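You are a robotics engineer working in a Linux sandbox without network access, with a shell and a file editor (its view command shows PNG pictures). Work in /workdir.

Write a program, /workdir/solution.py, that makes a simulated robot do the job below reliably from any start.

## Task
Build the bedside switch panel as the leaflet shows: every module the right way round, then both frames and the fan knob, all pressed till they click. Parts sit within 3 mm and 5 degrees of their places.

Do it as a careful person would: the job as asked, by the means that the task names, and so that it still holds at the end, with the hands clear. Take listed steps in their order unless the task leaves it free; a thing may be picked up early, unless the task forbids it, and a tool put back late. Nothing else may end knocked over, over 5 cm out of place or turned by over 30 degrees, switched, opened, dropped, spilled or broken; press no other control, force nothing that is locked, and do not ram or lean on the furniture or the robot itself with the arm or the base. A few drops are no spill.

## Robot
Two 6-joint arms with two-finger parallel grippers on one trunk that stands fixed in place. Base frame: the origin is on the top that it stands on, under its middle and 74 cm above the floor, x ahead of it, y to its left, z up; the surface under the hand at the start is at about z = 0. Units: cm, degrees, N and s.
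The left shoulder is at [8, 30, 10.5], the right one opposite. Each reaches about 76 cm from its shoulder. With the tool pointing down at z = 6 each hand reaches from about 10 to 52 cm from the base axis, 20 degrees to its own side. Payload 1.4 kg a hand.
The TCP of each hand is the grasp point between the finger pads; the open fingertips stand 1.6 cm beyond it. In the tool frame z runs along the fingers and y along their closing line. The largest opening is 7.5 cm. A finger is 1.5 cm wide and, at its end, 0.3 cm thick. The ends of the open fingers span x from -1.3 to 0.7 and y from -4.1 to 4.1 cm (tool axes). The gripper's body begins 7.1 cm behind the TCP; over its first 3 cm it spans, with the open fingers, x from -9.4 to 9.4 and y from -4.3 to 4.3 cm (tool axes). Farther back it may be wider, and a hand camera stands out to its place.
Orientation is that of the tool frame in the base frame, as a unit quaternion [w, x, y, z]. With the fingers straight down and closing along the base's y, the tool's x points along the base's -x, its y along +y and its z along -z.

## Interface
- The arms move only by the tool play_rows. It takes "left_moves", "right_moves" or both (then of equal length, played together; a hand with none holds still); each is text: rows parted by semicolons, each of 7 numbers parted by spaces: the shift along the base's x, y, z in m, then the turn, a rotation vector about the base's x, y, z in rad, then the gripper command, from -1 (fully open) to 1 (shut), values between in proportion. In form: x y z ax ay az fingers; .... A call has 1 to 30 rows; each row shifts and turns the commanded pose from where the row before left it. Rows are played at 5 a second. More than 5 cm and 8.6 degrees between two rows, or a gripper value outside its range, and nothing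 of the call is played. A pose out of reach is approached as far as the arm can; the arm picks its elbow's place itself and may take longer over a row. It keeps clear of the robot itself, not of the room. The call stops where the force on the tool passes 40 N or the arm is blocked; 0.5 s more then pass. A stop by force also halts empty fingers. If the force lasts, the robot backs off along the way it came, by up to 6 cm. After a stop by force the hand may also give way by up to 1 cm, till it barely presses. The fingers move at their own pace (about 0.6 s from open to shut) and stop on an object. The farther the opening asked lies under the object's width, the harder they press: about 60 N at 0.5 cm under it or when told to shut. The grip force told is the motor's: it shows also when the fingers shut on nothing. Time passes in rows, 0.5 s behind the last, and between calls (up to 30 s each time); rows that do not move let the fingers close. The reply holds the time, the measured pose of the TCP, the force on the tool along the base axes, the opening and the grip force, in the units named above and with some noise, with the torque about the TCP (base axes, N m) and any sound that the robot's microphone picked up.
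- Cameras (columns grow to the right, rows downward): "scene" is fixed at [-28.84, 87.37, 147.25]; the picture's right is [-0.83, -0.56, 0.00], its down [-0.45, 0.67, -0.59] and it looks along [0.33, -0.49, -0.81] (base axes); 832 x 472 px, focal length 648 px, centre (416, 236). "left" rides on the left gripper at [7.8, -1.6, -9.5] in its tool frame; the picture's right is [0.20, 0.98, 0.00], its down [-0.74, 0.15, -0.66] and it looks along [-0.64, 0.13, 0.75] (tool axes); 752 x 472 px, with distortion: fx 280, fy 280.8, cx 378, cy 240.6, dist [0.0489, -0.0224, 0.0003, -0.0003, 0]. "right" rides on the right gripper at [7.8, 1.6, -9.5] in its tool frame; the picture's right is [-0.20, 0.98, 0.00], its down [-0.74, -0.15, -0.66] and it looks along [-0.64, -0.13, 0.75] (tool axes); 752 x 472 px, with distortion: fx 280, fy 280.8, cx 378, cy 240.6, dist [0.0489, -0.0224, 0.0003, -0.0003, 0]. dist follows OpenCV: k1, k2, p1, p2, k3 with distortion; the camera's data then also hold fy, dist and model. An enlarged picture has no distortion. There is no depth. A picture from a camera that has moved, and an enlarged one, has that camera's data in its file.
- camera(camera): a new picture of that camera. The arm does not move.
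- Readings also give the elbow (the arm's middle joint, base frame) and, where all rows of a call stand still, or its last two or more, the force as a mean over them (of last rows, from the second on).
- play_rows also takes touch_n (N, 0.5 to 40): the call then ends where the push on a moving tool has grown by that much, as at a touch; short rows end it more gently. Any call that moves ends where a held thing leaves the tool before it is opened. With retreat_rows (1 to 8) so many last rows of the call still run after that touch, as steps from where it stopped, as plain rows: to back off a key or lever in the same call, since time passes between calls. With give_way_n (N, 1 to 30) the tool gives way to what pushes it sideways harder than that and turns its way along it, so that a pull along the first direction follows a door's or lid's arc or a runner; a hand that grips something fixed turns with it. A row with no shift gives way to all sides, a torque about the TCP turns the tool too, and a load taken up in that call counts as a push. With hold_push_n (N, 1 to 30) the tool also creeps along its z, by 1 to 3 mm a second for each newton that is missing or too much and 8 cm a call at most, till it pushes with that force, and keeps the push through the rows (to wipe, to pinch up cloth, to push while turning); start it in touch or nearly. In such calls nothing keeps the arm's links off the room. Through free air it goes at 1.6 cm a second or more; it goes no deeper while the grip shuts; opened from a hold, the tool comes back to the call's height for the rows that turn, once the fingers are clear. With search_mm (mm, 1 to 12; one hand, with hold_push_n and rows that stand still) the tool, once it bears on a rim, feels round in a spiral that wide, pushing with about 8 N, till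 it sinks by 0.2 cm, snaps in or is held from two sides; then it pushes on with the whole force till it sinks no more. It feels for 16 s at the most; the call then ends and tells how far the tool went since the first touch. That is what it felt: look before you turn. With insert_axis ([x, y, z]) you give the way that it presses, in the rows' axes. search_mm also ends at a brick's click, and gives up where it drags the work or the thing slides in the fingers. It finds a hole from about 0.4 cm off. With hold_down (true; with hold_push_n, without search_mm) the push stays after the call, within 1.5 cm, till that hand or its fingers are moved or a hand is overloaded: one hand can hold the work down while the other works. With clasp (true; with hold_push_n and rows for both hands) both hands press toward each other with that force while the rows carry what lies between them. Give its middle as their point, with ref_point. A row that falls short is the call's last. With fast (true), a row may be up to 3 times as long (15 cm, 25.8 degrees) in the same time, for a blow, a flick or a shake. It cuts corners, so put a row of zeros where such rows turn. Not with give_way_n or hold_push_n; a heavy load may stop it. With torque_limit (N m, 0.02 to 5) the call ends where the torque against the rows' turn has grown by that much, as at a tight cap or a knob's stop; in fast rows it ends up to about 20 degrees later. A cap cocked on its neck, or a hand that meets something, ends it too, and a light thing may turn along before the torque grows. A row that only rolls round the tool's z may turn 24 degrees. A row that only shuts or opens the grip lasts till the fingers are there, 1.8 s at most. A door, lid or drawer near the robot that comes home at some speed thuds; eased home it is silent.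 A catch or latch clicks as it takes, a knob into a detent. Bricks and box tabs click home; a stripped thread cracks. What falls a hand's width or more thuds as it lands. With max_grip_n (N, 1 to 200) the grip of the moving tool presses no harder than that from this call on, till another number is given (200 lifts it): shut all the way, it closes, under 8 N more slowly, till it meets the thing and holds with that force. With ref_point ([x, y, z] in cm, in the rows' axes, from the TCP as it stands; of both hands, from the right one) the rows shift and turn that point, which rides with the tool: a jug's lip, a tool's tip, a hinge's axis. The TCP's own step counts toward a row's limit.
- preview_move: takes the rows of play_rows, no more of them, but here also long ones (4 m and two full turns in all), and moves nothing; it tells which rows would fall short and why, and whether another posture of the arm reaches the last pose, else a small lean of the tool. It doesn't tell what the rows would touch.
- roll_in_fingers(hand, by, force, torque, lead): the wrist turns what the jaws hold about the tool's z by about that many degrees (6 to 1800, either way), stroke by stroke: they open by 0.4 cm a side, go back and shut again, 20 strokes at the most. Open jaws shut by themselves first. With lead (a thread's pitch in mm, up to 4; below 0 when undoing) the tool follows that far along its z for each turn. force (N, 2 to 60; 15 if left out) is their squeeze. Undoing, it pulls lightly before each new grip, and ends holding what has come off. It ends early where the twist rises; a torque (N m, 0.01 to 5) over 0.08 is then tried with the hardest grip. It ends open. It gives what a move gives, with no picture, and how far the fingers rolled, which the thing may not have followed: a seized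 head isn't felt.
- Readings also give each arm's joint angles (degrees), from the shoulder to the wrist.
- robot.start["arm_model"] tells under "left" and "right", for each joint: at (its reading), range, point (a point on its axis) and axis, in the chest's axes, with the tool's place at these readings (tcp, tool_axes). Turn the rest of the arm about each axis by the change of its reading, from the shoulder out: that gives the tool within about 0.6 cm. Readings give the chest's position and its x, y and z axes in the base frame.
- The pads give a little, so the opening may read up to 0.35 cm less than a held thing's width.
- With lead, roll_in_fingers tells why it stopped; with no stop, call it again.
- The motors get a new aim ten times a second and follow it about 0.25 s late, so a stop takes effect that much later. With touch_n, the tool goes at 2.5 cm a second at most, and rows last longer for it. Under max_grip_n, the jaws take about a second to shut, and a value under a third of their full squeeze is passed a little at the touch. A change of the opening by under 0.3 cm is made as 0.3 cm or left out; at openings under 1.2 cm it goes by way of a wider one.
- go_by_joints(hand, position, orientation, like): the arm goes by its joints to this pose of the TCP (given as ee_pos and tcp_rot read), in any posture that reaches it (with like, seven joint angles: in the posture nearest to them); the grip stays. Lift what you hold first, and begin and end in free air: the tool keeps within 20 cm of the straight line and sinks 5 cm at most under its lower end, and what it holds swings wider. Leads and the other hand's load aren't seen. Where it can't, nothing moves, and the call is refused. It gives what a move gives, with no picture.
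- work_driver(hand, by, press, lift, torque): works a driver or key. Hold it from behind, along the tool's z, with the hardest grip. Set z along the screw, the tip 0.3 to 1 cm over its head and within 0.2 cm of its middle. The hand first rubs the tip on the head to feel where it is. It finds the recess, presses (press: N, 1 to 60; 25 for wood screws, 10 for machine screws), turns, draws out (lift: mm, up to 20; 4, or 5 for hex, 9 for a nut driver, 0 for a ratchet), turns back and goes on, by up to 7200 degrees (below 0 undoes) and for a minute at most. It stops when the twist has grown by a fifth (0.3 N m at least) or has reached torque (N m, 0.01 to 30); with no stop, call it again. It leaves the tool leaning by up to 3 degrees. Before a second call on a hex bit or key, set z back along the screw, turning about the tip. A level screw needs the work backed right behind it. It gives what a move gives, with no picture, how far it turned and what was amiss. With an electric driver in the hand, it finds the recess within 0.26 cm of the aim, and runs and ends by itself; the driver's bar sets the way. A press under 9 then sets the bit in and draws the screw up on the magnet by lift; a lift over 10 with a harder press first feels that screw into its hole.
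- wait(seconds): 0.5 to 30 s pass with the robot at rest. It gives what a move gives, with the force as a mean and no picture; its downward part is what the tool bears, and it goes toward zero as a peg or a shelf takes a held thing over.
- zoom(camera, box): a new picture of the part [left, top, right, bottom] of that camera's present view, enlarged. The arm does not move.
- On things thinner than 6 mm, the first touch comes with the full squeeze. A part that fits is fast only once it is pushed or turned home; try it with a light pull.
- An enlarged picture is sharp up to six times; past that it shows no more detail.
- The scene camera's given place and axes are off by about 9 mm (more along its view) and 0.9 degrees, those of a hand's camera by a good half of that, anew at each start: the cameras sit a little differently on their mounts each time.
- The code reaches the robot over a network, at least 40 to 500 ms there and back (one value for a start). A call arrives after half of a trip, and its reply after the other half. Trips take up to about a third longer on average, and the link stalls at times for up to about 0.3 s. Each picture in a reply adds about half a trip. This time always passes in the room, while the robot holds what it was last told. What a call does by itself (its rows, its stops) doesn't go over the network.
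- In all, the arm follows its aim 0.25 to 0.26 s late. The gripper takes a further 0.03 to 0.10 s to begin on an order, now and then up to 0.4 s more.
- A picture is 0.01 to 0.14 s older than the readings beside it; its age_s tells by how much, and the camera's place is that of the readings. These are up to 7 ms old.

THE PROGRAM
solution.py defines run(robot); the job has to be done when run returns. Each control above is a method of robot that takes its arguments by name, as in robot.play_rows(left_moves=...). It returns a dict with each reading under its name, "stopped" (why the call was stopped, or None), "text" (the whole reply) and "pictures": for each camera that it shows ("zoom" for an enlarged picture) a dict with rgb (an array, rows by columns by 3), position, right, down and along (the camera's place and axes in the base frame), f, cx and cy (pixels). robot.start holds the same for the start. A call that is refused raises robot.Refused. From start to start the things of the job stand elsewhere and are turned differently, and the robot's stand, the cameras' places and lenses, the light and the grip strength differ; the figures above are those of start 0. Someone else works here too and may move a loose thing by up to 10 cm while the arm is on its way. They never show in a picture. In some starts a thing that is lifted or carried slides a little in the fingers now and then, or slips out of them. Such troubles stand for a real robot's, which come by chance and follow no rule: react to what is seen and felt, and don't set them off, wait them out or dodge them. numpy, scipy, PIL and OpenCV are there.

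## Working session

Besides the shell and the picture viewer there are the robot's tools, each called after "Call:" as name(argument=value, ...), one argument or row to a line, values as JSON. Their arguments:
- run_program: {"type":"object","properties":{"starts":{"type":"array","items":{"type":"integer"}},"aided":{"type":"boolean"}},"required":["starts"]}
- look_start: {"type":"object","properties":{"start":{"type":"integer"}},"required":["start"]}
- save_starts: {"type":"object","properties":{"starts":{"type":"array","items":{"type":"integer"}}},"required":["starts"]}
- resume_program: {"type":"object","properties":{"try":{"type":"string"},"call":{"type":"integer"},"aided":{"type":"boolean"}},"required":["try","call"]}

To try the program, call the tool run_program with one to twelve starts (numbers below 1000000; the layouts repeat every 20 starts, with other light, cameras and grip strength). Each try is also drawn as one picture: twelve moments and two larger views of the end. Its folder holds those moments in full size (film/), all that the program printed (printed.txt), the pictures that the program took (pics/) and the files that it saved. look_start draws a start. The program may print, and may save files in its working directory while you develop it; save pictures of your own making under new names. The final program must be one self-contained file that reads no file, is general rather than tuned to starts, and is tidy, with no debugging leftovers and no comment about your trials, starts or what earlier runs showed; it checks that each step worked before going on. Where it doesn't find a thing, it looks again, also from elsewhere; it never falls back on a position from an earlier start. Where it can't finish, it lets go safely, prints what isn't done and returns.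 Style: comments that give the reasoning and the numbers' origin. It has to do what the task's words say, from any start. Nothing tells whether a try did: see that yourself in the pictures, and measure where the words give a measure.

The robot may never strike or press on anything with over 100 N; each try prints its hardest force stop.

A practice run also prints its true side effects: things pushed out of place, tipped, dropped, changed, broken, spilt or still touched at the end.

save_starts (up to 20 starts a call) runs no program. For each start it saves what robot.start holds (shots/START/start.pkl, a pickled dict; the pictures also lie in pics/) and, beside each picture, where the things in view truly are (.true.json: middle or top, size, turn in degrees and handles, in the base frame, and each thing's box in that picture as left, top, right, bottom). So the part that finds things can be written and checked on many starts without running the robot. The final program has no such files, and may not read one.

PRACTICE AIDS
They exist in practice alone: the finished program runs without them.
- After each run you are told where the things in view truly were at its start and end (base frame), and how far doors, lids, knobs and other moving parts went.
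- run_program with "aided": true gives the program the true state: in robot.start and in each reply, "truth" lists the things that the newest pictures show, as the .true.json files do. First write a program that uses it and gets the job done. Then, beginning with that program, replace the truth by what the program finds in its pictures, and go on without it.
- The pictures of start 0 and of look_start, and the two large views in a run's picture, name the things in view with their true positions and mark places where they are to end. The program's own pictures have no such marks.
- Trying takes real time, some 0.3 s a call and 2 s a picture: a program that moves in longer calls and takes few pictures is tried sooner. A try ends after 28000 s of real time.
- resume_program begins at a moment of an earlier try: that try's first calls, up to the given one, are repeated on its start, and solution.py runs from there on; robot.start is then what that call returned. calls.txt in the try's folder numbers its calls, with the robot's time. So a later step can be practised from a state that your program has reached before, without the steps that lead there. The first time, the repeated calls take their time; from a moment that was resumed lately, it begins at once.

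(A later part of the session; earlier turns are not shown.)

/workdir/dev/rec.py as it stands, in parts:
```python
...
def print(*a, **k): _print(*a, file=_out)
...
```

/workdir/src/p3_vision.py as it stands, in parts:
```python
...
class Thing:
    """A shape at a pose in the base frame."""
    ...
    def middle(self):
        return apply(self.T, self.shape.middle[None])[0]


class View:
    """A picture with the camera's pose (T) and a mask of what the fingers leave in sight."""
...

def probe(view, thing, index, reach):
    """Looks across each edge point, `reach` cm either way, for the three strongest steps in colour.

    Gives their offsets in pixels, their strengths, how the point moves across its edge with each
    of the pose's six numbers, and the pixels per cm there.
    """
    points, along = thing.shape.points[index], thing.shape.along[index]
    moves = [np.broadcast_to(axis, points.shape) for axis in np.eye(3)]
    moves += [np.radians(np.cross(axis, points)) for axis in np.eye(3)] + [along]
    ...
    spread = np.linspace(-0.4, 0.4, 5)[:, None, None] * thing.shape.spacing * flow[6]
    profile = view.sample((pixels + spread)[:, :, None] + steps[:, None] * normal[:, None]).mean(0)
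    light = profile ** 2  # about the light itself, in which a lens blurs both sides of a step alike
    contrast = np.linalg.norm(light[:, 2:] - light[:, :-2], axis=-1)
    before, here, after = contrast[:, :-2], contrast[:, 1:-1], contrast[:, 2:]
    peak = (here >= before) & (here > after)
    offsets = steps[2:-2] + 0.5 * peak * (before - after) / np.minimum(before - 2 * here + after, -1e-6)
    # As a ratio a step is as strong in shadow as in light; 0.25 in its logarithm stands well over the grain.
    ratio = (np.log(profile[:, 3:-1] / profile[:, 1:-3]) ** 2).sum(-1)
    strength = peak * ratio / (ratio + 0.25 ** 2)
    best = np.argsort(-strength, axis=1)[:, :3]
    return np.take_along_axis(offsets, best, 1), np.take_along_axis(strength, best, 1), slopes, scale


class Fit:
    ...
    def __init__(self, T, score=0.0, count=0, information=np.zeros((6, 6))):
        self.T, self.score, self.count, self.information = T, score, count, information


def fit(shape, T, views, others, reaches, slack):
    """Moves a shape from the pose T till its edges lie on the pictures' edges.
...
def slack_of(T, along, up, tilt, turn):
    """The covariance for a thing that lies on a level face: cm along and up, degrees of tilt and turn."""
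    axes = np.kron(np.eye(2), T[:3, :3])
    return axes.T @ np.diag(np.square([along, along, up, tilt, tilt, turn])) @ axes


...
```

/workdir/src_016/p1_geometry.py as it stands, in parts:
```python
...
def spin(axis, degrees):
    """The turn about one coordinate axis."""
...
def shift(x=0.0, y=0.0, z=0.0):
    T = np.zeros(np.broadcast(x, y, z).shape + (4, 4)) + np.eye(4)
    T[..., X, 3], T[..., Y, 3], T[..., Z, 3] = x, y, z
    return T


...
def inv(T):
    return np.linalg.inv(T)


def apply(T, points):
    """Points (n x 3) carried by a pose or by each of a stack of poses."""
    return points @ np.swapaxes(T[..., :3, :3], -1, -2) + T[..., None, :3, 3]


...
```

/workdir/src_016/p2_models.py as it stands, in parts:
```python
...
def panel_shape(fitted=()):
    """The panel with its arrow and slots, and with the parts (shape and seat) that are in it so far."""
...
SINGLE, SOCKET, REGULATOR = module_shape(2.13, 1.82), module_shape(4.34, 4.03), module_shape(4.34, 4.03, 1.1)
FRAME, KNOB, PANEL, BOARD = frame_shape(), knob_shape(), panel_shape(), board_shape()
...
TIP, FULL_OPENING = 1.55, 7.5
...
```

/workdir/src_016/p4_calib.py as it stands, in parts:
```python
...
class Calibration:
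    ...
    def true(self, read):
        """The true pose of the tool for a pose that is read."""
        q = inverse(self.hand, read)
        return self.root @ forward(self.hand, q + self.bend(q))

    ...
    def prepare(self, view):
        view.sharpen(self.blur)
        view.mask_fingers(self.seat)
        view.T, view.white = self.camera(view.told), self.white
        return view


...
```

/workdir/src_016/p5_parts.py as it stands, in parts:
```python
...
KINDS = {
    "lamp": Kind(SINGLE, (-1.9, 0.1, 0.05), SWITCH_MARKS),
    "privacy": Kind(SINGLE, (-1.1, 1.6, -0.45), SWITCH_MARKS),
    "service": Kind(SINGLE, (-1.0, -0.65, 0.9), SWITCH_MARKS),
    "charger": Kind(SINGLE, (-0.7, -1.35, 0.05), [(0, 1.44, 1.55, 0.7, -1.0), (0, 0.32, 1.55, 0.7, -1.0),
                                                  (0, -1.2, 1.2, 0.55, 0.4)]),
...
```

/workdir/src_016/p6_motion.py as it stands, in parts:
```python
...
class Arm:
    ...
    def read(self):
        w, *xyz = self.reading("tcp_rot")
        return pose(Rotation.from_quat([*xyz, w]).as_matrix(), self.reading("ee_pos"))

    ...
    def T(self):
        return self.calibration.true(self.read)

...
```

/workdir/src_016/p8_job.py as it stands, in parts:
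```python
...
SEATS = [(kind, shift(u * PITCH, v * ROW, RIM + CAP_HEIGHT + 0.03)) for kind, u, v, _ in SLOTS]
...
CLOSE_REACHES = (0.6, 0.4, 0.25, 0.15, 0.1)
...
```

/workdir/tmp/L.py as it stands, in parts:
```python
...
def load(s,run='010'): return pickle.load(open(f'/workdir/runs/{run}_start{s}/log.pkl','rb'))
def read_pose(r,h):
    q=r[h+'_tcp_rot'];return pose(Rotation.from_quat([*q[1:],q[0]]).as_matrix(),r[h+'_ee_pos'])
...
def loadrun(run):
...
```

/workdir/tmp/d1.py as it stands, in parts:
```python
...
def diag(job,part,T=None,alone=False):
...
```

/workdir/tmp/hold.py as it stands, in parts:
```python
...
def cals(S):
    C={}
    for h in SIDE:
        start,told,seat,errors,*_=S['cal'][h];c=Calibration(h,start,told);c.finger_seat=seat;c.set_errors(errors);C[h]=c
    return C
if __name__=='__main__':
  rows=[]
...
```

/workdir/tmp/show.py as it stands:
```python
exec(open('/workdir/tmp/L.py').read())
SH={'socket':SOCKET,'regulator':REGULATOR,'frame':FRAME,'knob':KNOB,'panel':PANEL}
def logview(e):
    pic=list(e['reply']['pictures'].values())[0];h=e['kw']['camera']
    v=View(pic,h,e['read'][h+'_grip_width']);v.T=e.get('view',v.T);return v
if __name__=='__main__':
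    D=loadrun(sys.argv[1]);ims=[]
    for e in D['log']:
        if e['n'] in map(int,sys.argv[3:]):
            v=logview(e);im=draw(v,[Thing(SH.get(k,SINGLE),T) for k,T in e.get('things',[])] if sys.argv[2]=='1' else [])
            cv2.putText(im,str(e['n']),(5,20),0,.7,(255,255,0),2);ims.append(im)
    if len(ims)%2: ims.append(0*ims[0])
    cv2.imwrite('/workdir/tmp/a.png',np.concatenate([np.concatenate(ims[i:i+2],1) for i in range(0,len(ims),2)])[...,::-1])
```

```bash
cd /workdir; cat > tmp/mkset.py <<'EOF'
# test set of close looks (views prepared), from runs
exec(open('/workdir/tmp/hold.py').read().split("if __name__")[0])
SH={'socket':SOCKET,'regulator':REGULATOR,'frame':FRAME,'knob':KNOB,'panel':PANEL}
out=[]
for run in sys.argv[2:]:
    D=loadrun(run);S=D['states'][min(D['states'])];nf=0
    for e in D['log']:
        th=e.get('things',[])
        if e['name']!='zoom' or not th or e['n']>700: continue
        P=[t for t in e['reply']['truth'] if 'panel' in t['name']]
        if P and P[0]['tilt']>0: break
        if th[0][0]=='frame':
            nf+=1
            if nf>4: break
        h=e['kw']['camera'];p=e['reply']['pictures']['zoom']
        St=D['states'][max(k for k in D['states'] if k<e['n'])]
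        out.append(dict(run=run,n=e['n'],h=h,pic=dict(p),w=e['read'][h+'_grip_width'],held=e['read'][h+'_grip_force']>20,things=th,before=e['before'],fitted=e['fitted'],truth=e['reply']['truth'],S=St,read=read_pose(e['read'],h)))
pickle.dump(out,open(sys.argv[1],'wb'));print(len(out))
EOF
export OMP_NUM_THREADS=1; python3 tmp/mkset.py tmp/set16.pkl 016_start{1,2,3,4,5,6,7,9,12,13,15,17}
cat > tmp/E.py <<'EOF'
exec(open('/workdir/tmp/hold.py').read().split("if __name__")[0])
from PIL import Image
NAME={'regulator':'fan reg','knob':'fan knob','frame':'cover'}
def mkview(o):
    C=cals(o['S'])[o['h']];C.white,C.blur=o['S']['cal'][o['h']][4]
    pic=dict(o['pic']);pic['rgb']=np.array(Image.open(pic['file']).convert('RGB'))
    return C.prepare(View(pic,o['h'],o['w'])),C
def truth_of(o,kind,m):
    return min([t for t in o['truth'] if NAME.get(kind,kind) in t['name']],key=lambda t:np.linalg.norm(m-t['centre']),default=None)
def hand_set(f='tmp/set16.pkl'):
    out=[]
    for o in pickle.load(open(f,'rb')):
        if not o['held'] or len(o['things'])<2: continue
        kind=o['things'][0][0];sh=KINDS[kind].shape;B=o['before'][0];t=truth_of(o,kind,apply(B,sh.middle[None])[0]);P=truth_of(o,'panel',B[:3,3])
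        if t is None or P is None or t['tilt']>20: continue
        v,C=mkview(o);o.update(view=v,tool=C.true(o['read']),kind=kind,shape=sh,t=t,P=shift(*P['centre'][:2],4)@spin(Z,P['yaw']));out.append(o)
    return out
def rel_err(o,T,panel=None):
    panel=o['things'][1][1] if panel is None else panel
    m=apply(inv(panel)@T,o['shape'].middle[None])[0];tm=apply(inv(o['P']),np.array([o['t']['centre']]))[0]
    return np.r_[m-tm,np.degrees(np.arccos(min(1,T[2,2])))-o['t']['tilt']]
EOF
cat > tmp/e1.py <<'EOF'
exec(open('/workdir/tmp/E.py').read())
O=hand_set();print(len(O))
def tried(o,x,z,lean,slide,tip,shape=None):
    hold=shift(x,0,TIP+z)@spin(Y,lean)@shift(z=-TIP)@inv(o['tool'])@o['before'][0]
    axes=np.kron(np.eye(2),hold[:3,:3]);slack=axes.T@np.diag(np.square([slide,0.1,slide,0.4,tip,0.4]))@axes
    return fit(shape or o['shape'],o['tool']@hold,[o['view']],[],CLOSE_REACHES,slack)
def report(name,Ts):
    E=np.array([rel_err(o,T) for o,T in zip(O,Ts)])
    bad=[(o['run'][9:],o['n'],o['kind'][:3],e.round(2).tolist()) for o,e in zip(O,E) if abs(e[:2]).max()>0.3 or abs(e[3])>3]
    g=(abs(E[:,:2]).max(1)<0.3)
    print(name,'mean',E[g].mean(0),'sd',E[g].std(0),'n>0.15',(abs(E[:,:2]).max(1)>0.15).sum(),bad)
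if __name__=='__main__':
    report('old',[o['things'][0][1] for o in O])
    R=[[tried(o,0,0,0,0.25,0.6)]+[tried(o,x,z,0,0.3,1.5) for x,z in ((0.5,0),(-0.5,0),(0,0.5),(0,-0.5))]+[tried(o,0,0,l,0.4,4) for l in (0,-10,10)] for o in O]
    report('first',[r[0].T for r in R])
    for c,m1,m2 in ((0.3,2,4),(0.3,3,6),(0.4,3,6),(0.2,3,6)):
        pen=[0]+[m1]*4+[m2]*3
        report('ev %s'%((c,m1,m2),),[r[int(np.argmax([f.count*(f.score-c)-p for f,p in zip(r,pen)]))].T for r in R])
EOF
python3 tmp/e1.py
```

```text
358
116
old mean [-0.01 -0.02 -0.02 -0.24] sd [0.06 0.06 0.1  0.63] n>0.15 7 [('3', 104, 'lam', [-0.0, -0.33, 0.23, -0.39]), ('13', 135, 'pri', [0.11, -0.01, -0.48, -4.24])]
first mean [-0.02 -0.02 -0.02 -0.36] sd [0.05 0.06 0.1  1.56] n>0.15 7 [('3', 104, 'lam', [-0.0, -0.33, 0.23, -0.39]), ('13', 135, 'pri', [-0.1, 0.06, -0.53, -15.89])]
ev (0.3, 2, 4) mean [-0.01 -0.02 -0.02 -0.14] sd [0.06 0.07 0.11 1.86] n>0.15 9 [('3', 104, 'lam', [-0.0, -0.33, 0.23, -0.39]), ('3', 273, 'pri', [-0.16, 0.09, 0.01, 3.95]), ('12', 323, 'lam', [-0.17, -0.25, -0.12, 4.81]), ('12', 335, 'lam', [0.2, -0.19, -0.22, 8.23]), ('13', 135, 'pri', [-0.04, 0.12, -0.7, -15.99])]
ev (0.3, 3, 6) mean [-0.01 -0.02 -0.02 -0.16] sd [0.06 0.06 0.1  1.85] n>0.15 8 [('3', 104, 'lam', [-0.0, -0.33, 0.23, -0.39]), ('3', 273, 'pri', [-0.16, 0.09, 0.01, 3.95]), ('12', 323, 'lam', [-0.17, -0.25, -0.12, 4.81]), ('12', 335, 'lam', [0.2, -0.19, -0.22, 8.23]), ('13', 135, 'pri', [-0.1, 0.06, -0.53, -15.89])]
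ev (0.4, 3, 6) mean [-0.01 -0.02 -0.02 -0.16] sd [0.06 0.06 0.1  1.85] n>0.15 8 [('3', 104, 'lam', [-0.0, -0.33, 0.23, -0.39]), ('3', 273, 'pri', [-0.16, 0.09, 0.01, 3.95]), ('12', 323, 'lam', [-0.17, -0.25, -0.12, 4.81]), ('12', 335, 'lam', [0.2, -0.19, -0.22, 8.23]), ('13', 135, 'pri', [-0.1, 0.06, -0.53, -15.89])]
ev (0.2, 3, 6) mean [-0.01 -0.02 -0.02 -0.16] sd [0.06 0.06 0.1  1.85] n>0.15 8 [('3', 104, 'lam', [-0.0, -0.33, 0.23, -0.39]), ('3', 273, 'pri', [-0.16, 0.09, 0.01, 3.95]), ('12', 323, 'lam', [-0.17, -0.25, -0.12, 4.81]), ('12', 335, 'lam', [0.2, -0.19, -0.22, 8.23]), ('13', 135, 'pri', [-0.1, 0.06, -0.53, -15.89])]
```

```bash
cd /workdir; export OMP_NUM_THREADS=1; sed -i "s/if P and P\[0\]\['tilt'\]>0: break/if P and P[0]['tilt']>0: continue/" tmp/mkset.py; python3 tmp/mkset.py tmp/set16.pkl 016_start{1,2,3,4,5,6,7,9,12,13,15,17}; python3 tmp/rt.py 016_start13 120-138 | cut -c1-150; grep -A6 "STEP #126" runs/016_start13/dev.txt | cut -c1-150; python3 tmp/show.py 016_start13 1 128 135
```

```text
456
120 zoom
121 dz-5.1 T p 16.04,17.52,2.84 F -0.6,-0.7,6.7 w4.41   | priva 15.9,18.0,1.8 y58 t86 | switc 23.1,-5.7,2.1 y173 t0
122 dz0.4 - p 16.05,17.58,2.91 F 0.2,1.1,2.4 w4.41   | 
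123 dz4.3 - p 16.01,17.81,6.76 F -0.4,1.1,-1.1 w5.62   | priva 15.9,18.0,1.8 y60 t86
124 dz10.1 - p 23.93,34.48,16.91 F 0.5,-0.5,-0.2 w5.62   | 
125 dz-11.3 - p 16.32,14.62,5.75 F -0.7,-1.7,0.4 w5.60   | priva 15.9,18.0,1.8 y60 t86
126 zoom
127 dz-0.1 - p 16.70,15.50,5.47 F 0.8,1.2,0.4 w5.60   | 
128 zoom
129 dz-0.8 - p 16.90,15.53,5.18 F -0.7,0.0,2.1 w5.60   | 
130 dz-3.8 T p 16.96,15.39,1.44 F -0.5,0.2,0.2 w5.60   | 
131 dz0.0 - p 16.97,15.41,1.39 F 0.4,0.0,1.5 w4.41   | priva 16.2,18.0,1.8 y63 t87
132 dz4.3 - p 16.89,15.21,5.07 F -0.5,-1.1,-2.1 w4.41   | priva 16.2,17.9,5.4 y68 t86
133 dz0.6 - p 17.09,15.44,5.62 F 0.3,0.1,-2.6 w4.41   | priva 16.2,18.1,6.0 y65 t86
134 dz4.2 - p 20.15,-10.61,10.52 F -0.6,0.0,-0.5 w4.41   | priva 18.6,-9.3,8.8 y173 t17 | fan r 22.5,-10.0,4.2 y173 t0
135 zoom
136 dz-1.5 - p 20.51,-10.87,8.94 F 0.8,1.0,1.5 w4.41   | priva 19.2,-9.8,7.2 y173 t5
137 dz-0.3 - p 20.55,-10.84,8.56 F -0.9,-0.2,0.4 w4.41   | priva 19.3,-9.7,6.9 y173 t5
138 dz-0.1 - p 20.67,-10.76,8.36 F 0.0,1.2,-0.4 w4.41   | priva 19.4,-9.7,6.7 y173 t5
STEP #126 t227 privacy (privacy) right IN 55 -15 w4.5 sure [15.95 18.55  1.8 ] [19.22 -9.48  5.27] c2.0
  #128 again 0.88 38 [ 0.09 -0.14 -0.21 -0.47 -0.03 -0.55]
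  #135 hand 0.84 40 [  0.24   0.02  -0.19   0.03 -12.43  -0.24]
  #135 panel 0.88 108 [-0.24 -0.04  0.19 -0.45 -0.35 -0.41] [0.53 0.53]
  off [ 0.11  0.08  3.12 -0.13 -0.73 -0.02] 
  off [ 0.07  0.05  2.74  0.01 -0.58  0.06] 
  off [-0.04 -0.03  2.53  0.49  0.15 -0.08] 
```

View /workdir/tmp/a.png

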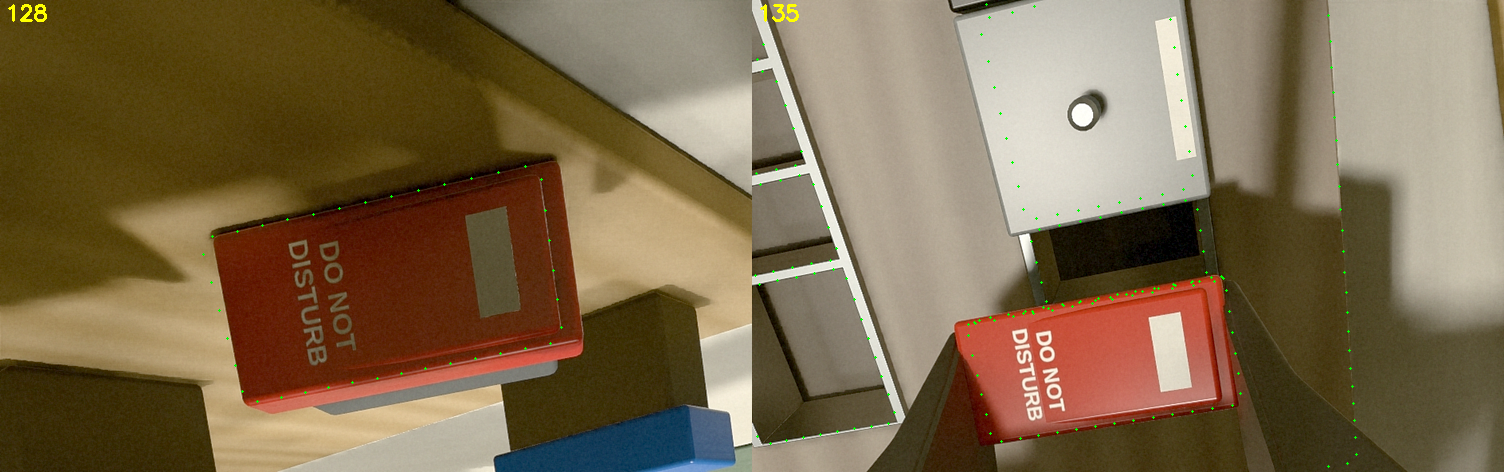

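```bash
cd /workdir; cp -r src src_017; python3 - <<'EOF'
import re
p='/workdir/src/p3_vision.py';s=open(p).read()
s=s.replace('''    ratio = (np.log(profile[:, 3:-1] / profile[:, 1:-3]) ** 2).sum(-1)
''','''    # A thin line, such as a rocker's outline, has one colour on both sides; a millimetre further out tells.
    at, wide = np.arange(2, len(steps) - 2), max(1, round(WIDE * np.median(scale)))
    ratio = np.min([(np.log(profile[:, np.minimum(at + k, len(steps) - 1)] / profile[:, np.maximum(at - k, 0)]) ** 2).sum(-1)
                    for k in (1, wide)], axis=0)
''')
s=s.replace('''        self.T, self.score, self.count, self.information = T, score, count, information
''','''        self.T, self.score, self.count, self.information = T, score, count, information
        # For choosing between poses: one that shows fewer edges is not better for that. Chance alone scores 0.3.
        self.evidence = count * (score - 0.3)
''')
s=s.replace("def probe(","WIDE = 0.1\ndef probe(")
open(p,'w').write(s)
EOF
cat > tmp/e2.py <<'EOF'
exec(open('/workdir/tmp/E.py').read())
O=[]
for o in pickle.load(open('tmp/set16.pkl','rb')):
    if o['held'] or len(o['things'])>1: continue
    kind=o['things'][0][0];sh=KINDS[kind].shape;B=o['before'][0];m=apply(B,sh.middle[None])[0];t=truth_of(o,kind,m)
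    if t is None or np.linalg.norm(m-t['centre'])>1.5: continue
    S=o['S'];bases=[Thing(panel_shape([(KINDS[k].shape,s) for k,s in SEATS[:S['done']]]),S['panel'])]+[Thing(BOARD,T) for T in S['boards'].values()]
    parts=[Thing(KINDS[k].shape,T) for k,T,_ in S['parts']];parts=[p for p in parts if np.linalg.norm(p.middle-m)>1]
    v,C=mkview(o);o.update(view=v,kind=kind,shape=sh,t=t,bases=bases,others=bases+parts);O.append(o)
print(len(O))
def err(o,T): return np.r_[apply(T,o['shape'].middle[None])[0]-o['t']['centre'],np.degrees(np.arccos(min(1,T[2,2])))-o['t']['tilt']]
def report(name,Ts,show=True):
    E=np.array([err(o,T) for o,T in zip(O,Ts)]);b=(abs(E[:,:3]).max(1)>0.55)|(abs(E[:,3])>3)
    print(name,'mean',E[~b].mean(0),'sd',E[~b].std(0),'bad',b.sum())
    if show: print('   ',' '.join('%s#%d:%s%s'%(o['run'][9:],o['n'],o['kind'][:3],str(e.round(1).tolist()).replace(' ','')) for o,e,x in zip(O,E,b) if x))
def flat(o,up,offs):
    B=o['before'][0]
    return [fit(o['shape'],shift(*d)@B,[o['view']],o['others'],CLOSE_REACHES,slack_of(B,0.4,up,0.5,3)) for d in offs]
OFF=[(0,0,0),(.5,0,0),(-.5,0,0),(0,.5,0),(0,-.5,0),(0,0,.4),(0,0,-.4)]
if __name__=='__main__':
    report('old',[o['things'][0][1] for o in O])
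    for WIDE in (0,0.1):
        for up in (0.1,0.25):
            R=[flat(o,up,OFF) for o in O]
            report('wide %s up %s ev'%(WIDE,up),[max(r,key=lambda f:f.evidence).T for r in R]);print('   scores',np.percentile([max(r,key=lambda f:f.evidence).score for r in R],[0,2,5,25,50]))
EOF
export OMP_NUM_THREADS=1; python3 tmp/e2.py
```

```text
220
old mean [-0.   -0.02  0.02  0.43] sd [0.13 0.16 0.15 0.4 ] bad 27
    1#128:pri[0.1,0.6,0.3,-7.2] 1#130:pri[-0.5,1.1,0.0,-14.7] 1#133:pri[-0.7,1.1,0.3,-25.4] 1#154:pri[0.1,0.5,0.3,-8.1] 1#156:pri[0.3,1.1,-0.1,-9.2] 1#178:pri[0.5,1.0,0.3,0.1] 1#200:pri[0.5,0.6,0.2,-7.8] 1#203:pri[0.3,0.4,0.0,-7.6] 1#235:lam[0.1,0.4,-0.1,-17.2] 1#237:lam[-0.2,-0.1,0.4,-21.2] 1#269:bla[-0.2,0.2,0.6,0.6] 1#346:cha[-0.1,-0.1,0.2,3.2] 12#84:lam[0.3,0.6,-0.0,-11.0] 12#86:lam[-0.1,0.2,0.4,-5.8] 12#155:pri[-0.0,0.9,-0.0,-0.7] 12#177:pri[-0.0,1.0,-0.1,-1.0] 12#200:pri[-0.1,1.0,-0.0,-0.5] 13#126:pri[0.1,0.6,0.0,-15.9] 13#128:pri[0.3,0.7,0.0,-15.9] 15#215:lam[0.5,1.0,-0.3,-16.6] 15#219:lam[0.0,0.2,0.6,1.0] 15#279:pri[-0.1,0.3,0.6,0.3] 15#501:lam[0.7,0.9,0.7,-83.6] 15#632:lam[0.7,0.8,0.9,-84.8] 15#695:lam[0.5,1.1,0.7,-83.7] 17#193:bla[-0.1,-0.1,0.0,-3.6] 17#195:bla[0.0,0.1,0.0,-3.6]
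wide 0 up 0.1 ev mean [-0.01 -0.02  0.05  0.44] sd [0.13 0.17 0.15 0.44] bad 24
    1#128:pri[0.4,1.1,0.2,-2.3] 1#130:pri[0.3,0.4,0.4,-6.9] 1#133:pri[-1.1,0.6,-0.1,-14.9] 1#154:pri[0.2,0.7,0.3,-0.8] 1#156:pri[0.3,1.1,-0.1,-9.9] 1#178:pri[0.3,0.6,0.4,-0.5] 1#200:pri[0.4,0.6,0.4,-0.2] 1#203:pri[0.0,0.0,-0.1,-7.8] 1#214:pri[0.6,-0.0,-0.0,1.2] 1#235:lam[-0.3,0.1,0.6,0.7] 1#237:lam[-0.1,-0.0,0.3,-18.2] 1#248:lam[0.0,1.0,0.3,1.0] 1#269:bla[-0.2,0.2,0.7,0.5] 12#86:lam[-0.2,0.0,0.4,-12.2] 13#126:pri[-0.0,0.5,0.6,0.8] 13#128:pri[0.4,0.8,-0.0,-15.8] 15#215:lam[-0.1,0.2,0.6,0.8] 15#217:lam[0.0,0.3,0.2,-16.7] 15#219:lam[0.0,0.2,0.6,0.9] 15#279:pri[-0.1,0.2,0.6,0.2] 15#501:lam[0.7,0.9,0.7,-83.7] 15#632:lam[0.6,0.8,0.9,-85.1] 15#695:lam[0.6,0.7,0.2,-83.8] 17#195:bla[0.0,0.1,0.0,-3.6]
   scores [0.33 0.49 0.66 0.82 0.86]
wide 0 up 0.25 ev mean [-0.01 -0.02  0.04  0.45] sd [0.13 0.17 0.15 0.44] bad 24
    1#128:pri[0.1,0.6,0.4,-0.7] 1#130:pri[0.4,1.4,-0.2,-8.6] 1#133:pri[-1.1,0.6,-0.2,-14.7] 1#154:pri[0.3,0.7,0.3,-0.6] 1#156:pri[0.3,1.2,-0.1,-9.7] 1#178:pri[0.4,0.6,0.4,-0.5] 1#203:pri[-0.0,0.0,-0.0,-7.5] 1#214:pri[0.6,-0.0,-0.1,1.0] 1#235:lam[0.3,1.3,-0.1,-1.9] 1#237:lam[-0.1,-0.1,0.4,-18.4] 1#248:lam[-0.0,1.0,0.2,1.1] 1#269:bla[-0.2,0.2,0.7,0.5] 12#86:lam[-0.2,0.0,0.4,-12.3] 12#155:pri[-0.0,1.0,-0.0,-0.7] 13#126:pri[-0.0,0.5,0.6,0.8] 13#128:pri[0.3,0.7,0.0,-15.9] 15#215:lam[-0.1,0.2,0.6,0.8] 15#217:lam[-0.1,0.0,0.3,-17.2] 15#219:lam[0.0,0.2,0.6,1.0] 15#279:pri[-0.1,0.2,0.6,0.3] 15#501:lam[0.7,0.8,0.6,-83.5] 15#632:lam[0.5,0.6,0.5,-84.7] 15#695:lam[0.6,0.7,0.5,-84.5] 17#195:bla[0.0,0.1,0.0,-3.6]
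   scores [0.34 0.52 0.65 0.82 0.86]
wide 0.1 up 0.1 ev mean [-0.01 -0.02  0.05  0.43] sd [0.13 0.16 0.15 0.43] bad 23
    1#128:pri[0.5,0.8,0.3,0.2] 1#130:pri[-0.1,0.1,0.5,-7.4] 1#133:pri[-1.1,0.6,-0.1,-14.9] 1#154:pri[-0.3,0.1,0.7,1.0] 1#156:pri[0.2,0.9,0.0,-10.8] 1#178:pri[0.4,0.7,0.4,-0.8] 1#200:pri[0.4,0.6,0.4,-0.8] 1#203:pri[0.0,0.0,-0.0,-7.7] 1#235:lam[-0.3,0.1,0.6,0.7] 1#237:lam[-0.1,-0.1,0.3,-18.2] 1#248:lam[-0.0,1.1,0.1,1.1] 1#269:bla[-0.2,0.2,0.7,0.5] 12#86:lam[0.5,1.2,-0.5,-12.9] 13#126:pri[0.0,0.5,0.6,0.9] 13#128:pri[-0.1,0.4,0.2,-15.9] 15#215:lam[-0.1,0.2,0.6,0.8] 15#217:lam[-0.0,0.1,0.3,-17.0] 15#219:lam[0.0,0.2,0.6,1.0] 15#279:pri[-0.1,0.2,0.6,0.2] 15#501:lam[0.7,0.9,0.7,-83.6] 15#632:lam[0.3,0.3,0.6,-85.5] 15#695:lam[0.6,0.7,0.2,-83.9] 17#195:bla[0.0,-0.0,-0.1,-3.6]
   scores [0.31 0.48 0.6  0.77 0.82]
wide 0.1 up 0.25 ev mean [-0.01 -0.02  0.04  0.44] sd [0.13 0.16 0.15 0.43] bad 24
    1#128:pri[0.4,0.8,0.4,-0.1] 1#130:pri[-0.0,0.1,0.5,-7.3] 1#133:pri[-1.0,0.7,-0.2,-14.8] 1#154:pri[-0.3,0.1,0.7,1.0] 1#156:pri[0.3,1.1,-0.1,-10.4] 1#178:pri[0.4,0.7,0.4,-0.7] 1#200:pri[0.4,0.6,0.4,-0.9] 1#203:pri[0.0,0.0,-0.0,-7.7] 1#235:lam[-0.3,0.1,0.6,0.6] 1#237:lam[-0.1,-0.1,0.4,-18.3] 1#248:lam[-0.1,0.4,-0.7,0.9] 1#269:bla[-0.2,0.2,0.7,0.5] 12#84:lam[-0.3,0.2,0.6,0.9] 12#86:lam[0.5,1.2,-0.5,-13.0] 13#126:pri[0.0,0.5,0.6,0.8] 13#128:pri[-0.1,0.5,0.1,-15.9] 15#215:lam[-0.1,0.2,0.6,0.8] 15#217:lam[-0.1,0.0,0.3,-17.4] 15#219:lam[0.0,0.2,0.6,1.0] 15#279:pri[-0.1,0.2,0.6,0.2] 15#501:lam[0.7,0.9,0.6,-83.5] 15#632:lam[0.1,-0.1,0.8,-84.9] 15#695:lam[0.8,1.0,1.1,-83.8] 17#195:bla[0.0,0.1,-0.0,-3.5]
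   scores [0.31 0.48 0.61 0.78 0.82]
```

```bash
cd /workdir && wc -l src/*.py && cat mk.sh && cat src/p1*.py src/p2*.py
```

```text
  149 src/p1_geometry.py
  140 src/p2_models.py
  214 src/p3_vision.py
  197 src/p4_calib.py
  218 src/p5_parts.py
  307 src/p6_motion.py
  152 src/p7_plan.py
  368 src/p8_job.py
 1745 total
#!/bin/bash
# dev build: mk.sh [extra dev files]
cd /workdir; cat src/p[1-8]*.py dev/rec.py dev/hooks.py "$@" > solution.py && python3 -c "import solution"
import itertools

import cv2
import numpy as np
from scipy import fft, ndimage
from scipy.optimize import least_squares
from scipy.spatial.transform import Rotation

cv2.setNumThreads(1)

# ---------------------------------------------------------------- poses
# A pose is a 4 x 4 matrix, in cm. Most helpers also take stacks of poses.

X, Y, Z = range(3)
UP = np.array([0.0, 0.0, 1.0])


def spin(axis, degrees):
    """The turn about one coordinate axis."""
    angle = np.radians(degrees)
    i, j = (axis + 1) % 3, (axis + 2) % 3
    T = np.zeros(np.shape(angle) + (4, 4))
    T[..., axis, axis] = T[..., 3, 3] = 1
    T[..., i, i] = T[..., j, j] = np.cos(angle)
    T[..., j, i] = np.sin(angle)
    T[..., i, j] = -np.sin(angle)
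    return T


def shift(x=0.0, y=0.0, z=0.0):
    T = np.zeros(np.broadcast(x, y, z).shape + (4, 4)) + np.eye(4)
    T[..., X, 3], T[..., Y, 3], T[..., Z, 3] = x, y, z
    return T


def pose(rotation, position):
    T = np.eye(4)
    T[:3, :3], T[:3, 3] = rotation, position
    return T


def inv(T):
    return np.linalg.inv(T)


def apply(T, points):
    """Points (n x 3) carried by a pose or by each of a stack of poses."""
    return points @ np.swapaxes(T[..., :3, :3], -1, -2) + T[..., None, :3, 3]


def nudge(x):
    """The pose that six numbers stand for: a shift in cm and a rotation vector in degrees."""
    return pose(Rotation.from_rotvec(x[3:], degrees=True).as_matrix(), x[:3])


def gap(A, B):
    """The six numbers that lead from A to B, in A's axes."""
    D = inv(A) @ B
    return np.concatenate([D[..., :3, 3], Rotation.from_matrix(D[..., :3, :3]).as_rotvec(degrees=True)], -1)


def apart(A, B):
    """The distance (cm) and the angle (degrees) between two poses."""
    x = gap(A, B)
    return np.linalg.norm(x[..., :3], axis=-1), np.linalg.norm(x[..., 3:], axis=-1)


def wrap(degrees):
    return (degrees + 180.0) % 360.0 - 180.0


def heading(vector):
    return np.degrees(np.arctan2(vector[..., Y], vector[..., X]))


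def tool_pose(position, yaw, lean=0.0):
    """Fingers down. At yaw 0 the camera is on the robot's side; a lean over 0 lowers the camera."""
    return shift(*position) @ spin(Z, yaw) @ spin(Y, 180.0 - lean)


# ---------------------------------------------------------------- the arms
# Link lengths and ranges are those of robot.start["arm_model"], with the joints counted from the
# posture in which the upper arm stands upright and the rest points ahead.

SIDE = {"left": 1.0, "right": -1.0}
SHOULDER, UPPER_ARM, FOREARM, WRIST, HAND = 2.0, 26.4, (24.5, 6.0), 7.4, (4.4, 0.0, 16.63)
LOWEST = np.array([-148.0, -88.0, -62.0, -88.0, -88.0, -118.0])  # the elbow kept 14 degrees bent
HIGHEST = np.array([148.0, 118.0, 85.0, 88.0, 88.0, 118.0])
STIFFNESS = np.array([80.0, 80.0, 80.0, 10.0, 10.0, 10.0])  # N m a radian, measured by pressing on the panel


def arm_root(hand):
    return np.array([6.0, 30.0 * SIDE[hand], 10.5])


def links(hand, q):
    """The poses of shoulder, elbow, the two wrist joints and the tool at the joint angles q."""
    shoulder = shift(*arm_root(hand)) @ spin(Z, q[..., 0]) @ shift(SHOULDER) @ spin(Y, q[..., 1])
    elbow = shoulder @ shift(z=UPPER_ARM) @ spin(Y, q[..., 2])
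    pitch = elbow @ shift(FOREARM[0], 0, FOREARM[1]) @ spin(Y, q[..., 3])
    roll = pitch @ shift(WRIST) @ spin(Z, q[..., 4]) @ spin(X, q[..., 5]) @ spin(Y, 90.0)
    return shoulder, elbow, pitch, roll, roll @ shift(*HAND)


def forward(hand, q):
    return links(hand, q)[-1]


def inverse(hand, T):
    """The joint angles for a tool pose, elbow up. Out of reach, the elbow comes out of its range."""
    wrist = T[..., :3, 3] - T[..., :3, :3] @ HAND - arm_root(hand)
    swing = heading(wrist)
    M = spin(Z, -swing) @ T @ spin(Y, -90.0)
    pitch = np.arctan2(-M[..., 2, 0], M[..., 0, 0])
    out = np.hypot(wrist[..., X], wrist[..., Y]) - SHOULDER - WRIST * np.cos(pitch)
    up = wrist[..., Z] + WRIST * np.sin(pitch)
    reach, forearm = np.hypot(out, up), np.hypot(*FOREARM)

    def corner(a, b, opposite):
        return np.arccos(np.clip((a ** 2 + b ** 2 - opposite ** 2) / (2 * a * b), -1, 1))

    upper = np.arctan2(out, up) - corner(UPPER_ARM, reach, forearm)
    elbow = np.pi - corner(UPPER_ARM, forearm, reach) - np.arctan2(*FOREARM)
    rest = [upper, elbow, pitch - upper - elbow, np.arcsin(np.clip(M[..., 1, 0], -1, 1)),
            np.arctan2(-M[..., 1, 2], M[..., 1, 1])]
    return wrap(np.stack([swing, *np.degrees(rest)], -1))


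def leeway(q):
    """How many degrees the joint nearest to its limit has left."""
    return np.minimum(q - LOWEST, HIGHEST - q).min(-1)


def give(hand, q, force):
    """How many degrees each joint's aim has to lie off for the tool to exert a force (N)."""
    moved = (forward(hand, q + 0.01 * np.eye(6)) - forward(hand, q))[:, :3, 3] / 100  # metres
    return np.degrees(moved @ force / np.radians(0.01) / STIFFNESS)


def weight_torques(hand, q):
    """The torque (N m) of the arm's weight about each joint, from rough link masses."""
    shoulder, elbow, pitch, roll, tool = links(hand, q)
    at = [T[..., :3, 3] for T in (shoulder, elbow, pitch, roll)]
    masses = [(1.5, (at[0] + at[1]) / 2), (1.0, (at[1] + at[2]) / 2), (0.5, (at[2] + at[3]) / 2),
              (0.4, at[3]), (0.7, at[3] + roll[..., :3, :3] @ [0.5, 0.0, 8.0])]
    axes = [shoulder[..., :3, Y]] * 3 + [pitch[..., :3, Z], tool[..., :3, Z]]
    torques = [sum(0.0981 * kg * (np.cross(UP, centre - point) * axis).sum(-1) for kg, centre in masses[joint:])
               for joint, (point, axis) in enumerate(zip(at + at[3:], axes))]
    return np.stack([0 * torques[0], *torques], -1)


# ---------------------------------------------------------------- shapes of the things
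# Sizes in cm, measured by fitting these shapes to close pictures. Every shape has its origin in
# the middle of its top face, z out of that face and y the way its mark has to point.

class Shape:
    """Boxes (for hiding and for clearance) and edges (for fitting to pictures).

    An edge is its two ends and the outward normals of the two faces that meet in it. It shows where
    one of these faces does; a rounded edge shows only as an outline, where just one of them does.
    """

    def __init__(self, boxes, edges, spacing, rounded=()):
        self.boxes = np.array(boxes, float)
        self.edges = np.array(list(edges) + list(rounded), float)
        self.corners = np.array([corner for box in self.boxes for corner in itertools.product(*box.T)])
        self.middle = (self.corners.min(0) + self.corners.max(0)) / 2
        self.radius = np.linalg.norm(self.corners - self.middle, axis=1).max()
        self.spacing = spacing
        run = self.edges[:, 1] - self.edges[:, 0]
        length = np.linalg.norm(run, axis=1)
        counts = np.maximum(1, np.round(length / spacing)).astype(int)
        index = np.repeat(np.arange(len(counts)), counts)
        part = np.concatenate([(np.arange(count) + 0.5) / count for count in counts])
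        self.points = self.edges[index, 0] + part[:, None] * run[index]
        self.along = (run / length[:, None])[index]
        self.normals = self.edges[index, 2:]
        self.rounded = index >= len(edges)


def box(width, length, low, high, x=0.0, y=0.0):
    return [(x - width / 2, y - length / 2, low), (x + width / 2, y + length / 2, high)]


def box_edges(corners, inward=False):
    corners, axes, edges = np.array(corners), np.eye(3), []
    for k, a, b in itertools.product(range(3), (0, 1), (0, 1)):
        i, j = (k + 1) % 3, (k + 2) % 3
        ends = [end[k] * axes[k] + corners[a, i] * axes[i] + corners[b, j] * axes[j] for end in corners]
        normals = np.array([(2 * a - 1) * axes[i], (2 * b - 1) * axes[j]])
        edges.append([*ends, *(normals * [-1, -1, 1] if inward else normals)])
    return edges


def line_loop(points, z):
    """The outline of something drawn on a face that looks up."""
    points = [(x, y, z) for x, y in points]
    return [[a, b, UP, UP] for a, b in zip(points, points[1:] + points[:1])]


def rectangle(width, length, z, x=0.0, y=0.0):
    return line_loop([(x + i * width / 2, y + j * length / 2) for i, j in ((-1, -1), (1, -1), (1, 1), (-1, 1))], z)


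def top_and_sides(edges, z):
    """Leaves out the edges that lie at height z, where one box sits against another."""
    return [edge for edge in edges if not edge[0][Z] == edge[1][Z] == z]


def module_shape(width, body_width, shaft=0.0):
    cap, body = box(width, CAP_LENGTH, -CAP_HEIGHT, 0), box(body_width, BODY_LENGTH, -MODULE_HEIGHT, -CAP_HEIGHT)
    edges = box_edges(cap) + top_and_sides(box_edges(body), -CAP_HEIGHT)
    return Shape([cap, body] + [box(0.6, 0.6, 0, shaft)] * (shaft > 0), edges, 0.35)


def frame_shape():
    (width, length), (inner_width, inner_length) = FRAME_OUTER, FRAME_INNER
    bars = [box(width, (length - inner_length) / 2, -FRAME_HEIGHT, 0, y=side * (length + inner_length) / 4)
            for side in (-1, 1)]
    bars += [box((width - inner_width) / 2, length, -FRAME_HEIGHT, 0, x=side * (width + inner_width) / 4)
             for side in (-1, 1)]
    edges = box_edges(box(width, length, -FRAME_HEIGHT, 0))
    edges += box_edges(box(inner_width, inner_length, -FRAME_HEIGHT, 0), inward=True)
    return Shape(bars, edges, 0.6)


def knob_shape():
    ring = spin(Z, np.arange(24) * 15.0)[:, :3, X]
    rims, sides = [], []
    for before, here, after in zip(np.roll(ring, 1, 0), ring, np.roll(ring, -1, 0)):
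        top, foot = KNOB_RADIUS * np.array([here, after]), KNOB_RADIUS * np.array([here, after]) - KNOB_HEIGHT * UP
        rims += [[*top, here + after, UP], [*foot, here + after, -UP]]
        sides.append([top[0], foot[0], before + here, here + after])
    slabs = [box(2 * KNOB_RADIUS * np.cos(a), 2 * KNOB_RADIUS * np.sin(a), -KNOB_HEIGHT, 0)
             for a in np.radians([20, 45, 70])]
    return Shape(slabs, rims, 0.35, sides)


def panel_shape(fitted=()):
    """The panel with its arrow and slots, and with the parts (shape and seat) that are in it so far."""
    boxes = [box(20.0, 19.0, -PANEL_TOP, 0)]
    edges = top_and_sides(box_edges(boxes[0]), -PANEL_TOP) + line_loop([(-1.15, -7.7), (0, -9.2), (1.15, -7.7)], 0)
    for _, u, v, ways in SLOTS:
        edges += rectangle(ways * PITCH - WALL, SLOT_LENGTH, RIM, u * PITCH, v * ROW)
    for shape, seat in fitted:
        boxes += list(shape.boxes + seat[:3, 3])
        edges += [edge + np.outer([1, 1, 0, 0], seat[:3, 3]) for edge in shape.edges if not edge[:2, Z].any()]
    return Shape(boxes, edges, 0.5)


def board_shape():
    """A board with the two rests of its frame; its y points away from the robot."""
    plate = box(22.0, 26.0, -BOARD_TOP, 0)
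    return Shape([plate] + [box(0.8, 7.2, 0, REST_TOP - BOARD_TOP, x, 8.5) for x in (-4.5, 4.5)], box_edges(plate), 1.0)


CAP_LENGTH, CAP_HEIGHT, BODY_LENGTH, MODULE_HEIGHT = 4.47, 1.04, 3.75, 3.24
FRAME_OUTER, FRAME_INNER, FRAME_HEIGHT = (15.6, 5.8), (13.47, 4.71), 0.93
KNOB_RADIUS, KNOB_HEIGHT = 1.4, 1.8
PANEL_TOP, RIM, PITCH, ROW, WALL, SLOT_LENGTH = 4.0, 0.2, 2.225, 4.3, 0.24, 3.93
BOARD_TOP, REST_TOP = 0.8, 1.6
LYING, ON_END = 86.0, 81.0  # how far a module on its side or end is turned, its cap being wider than its body

# The leaflet's steps 2 to 5, in their order. With the panel's arrow towards the reader: the kind,
# its place from left to right in pitches, its row (1 is the far one) and how many ways it takes.
# Within a step they are taken so that none has to go in between two others.
SLOTS = [("regulator", 0.0, 1, 2), ("lamp", -1.5, 1, 1), ("lamp", -2.5, 1, 1),
         ("privacy", 1.5, 1, 1), ("lamp", 2.5, 1, 1),
         ("blank", -0.5, -1, 1), ("service", -1.5, -1, 1), ("charger", -2.5, -1, 1),
         ("lamp", 0.5, -1, 1), ("socket", 2.0, -1, 2)]

SINGLE, SOCKET, REGULATOR = module_shape(2.13, 1.82), module_shape(4.34, 4.03), module_shape(4.34, 4.03, 1.1)
FRAME, KNOB, PANEL, BOARD = frame_shape(), knob_shape(), panel_shape(), board_shape()

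# A finger's outline as its own camera sees it, traced in the pictures: up the outer front edge, over
# the tip and back along the inner rear edge. In the tool's axes, y counted from the finger's face.
FINGER_OUTLINE = np.array([(0.59, 2.35, -5.06), (0.59, 1.31, -2.56), (0.58, 0.73, -1.08), (0.58, 0.3, 1.45),
                           (0.57, 0.01, 1.53), (-0.61, -0.03, 1.44), (-2.97, 0.08, -1.1), (-5.98, 0.38, -3.7)])
FINGER_ROOT = np.array([(x, y, z) for x in (0.7, -9.5) for y in (0.3, 2.5) for z in (-5.3, -7.0)])
TIP, FULL_OPENING = 1.55, 7.5


def both_fingers(points, opening):
    return [(points + [0, opening / 2, 0]) * [1, side, 1] for side in (1, -1)]


OPEN_FINGERS = Shape([box(0, 0, 0, 0)], [[a, b, (1, 0, -1), (1, 0, -1)]
                                         for line in both_fingers(FINGER_OUTLINE, FULL_OPENING)
                                         for a, b in zip(line, line[1:])], 0.25)
```

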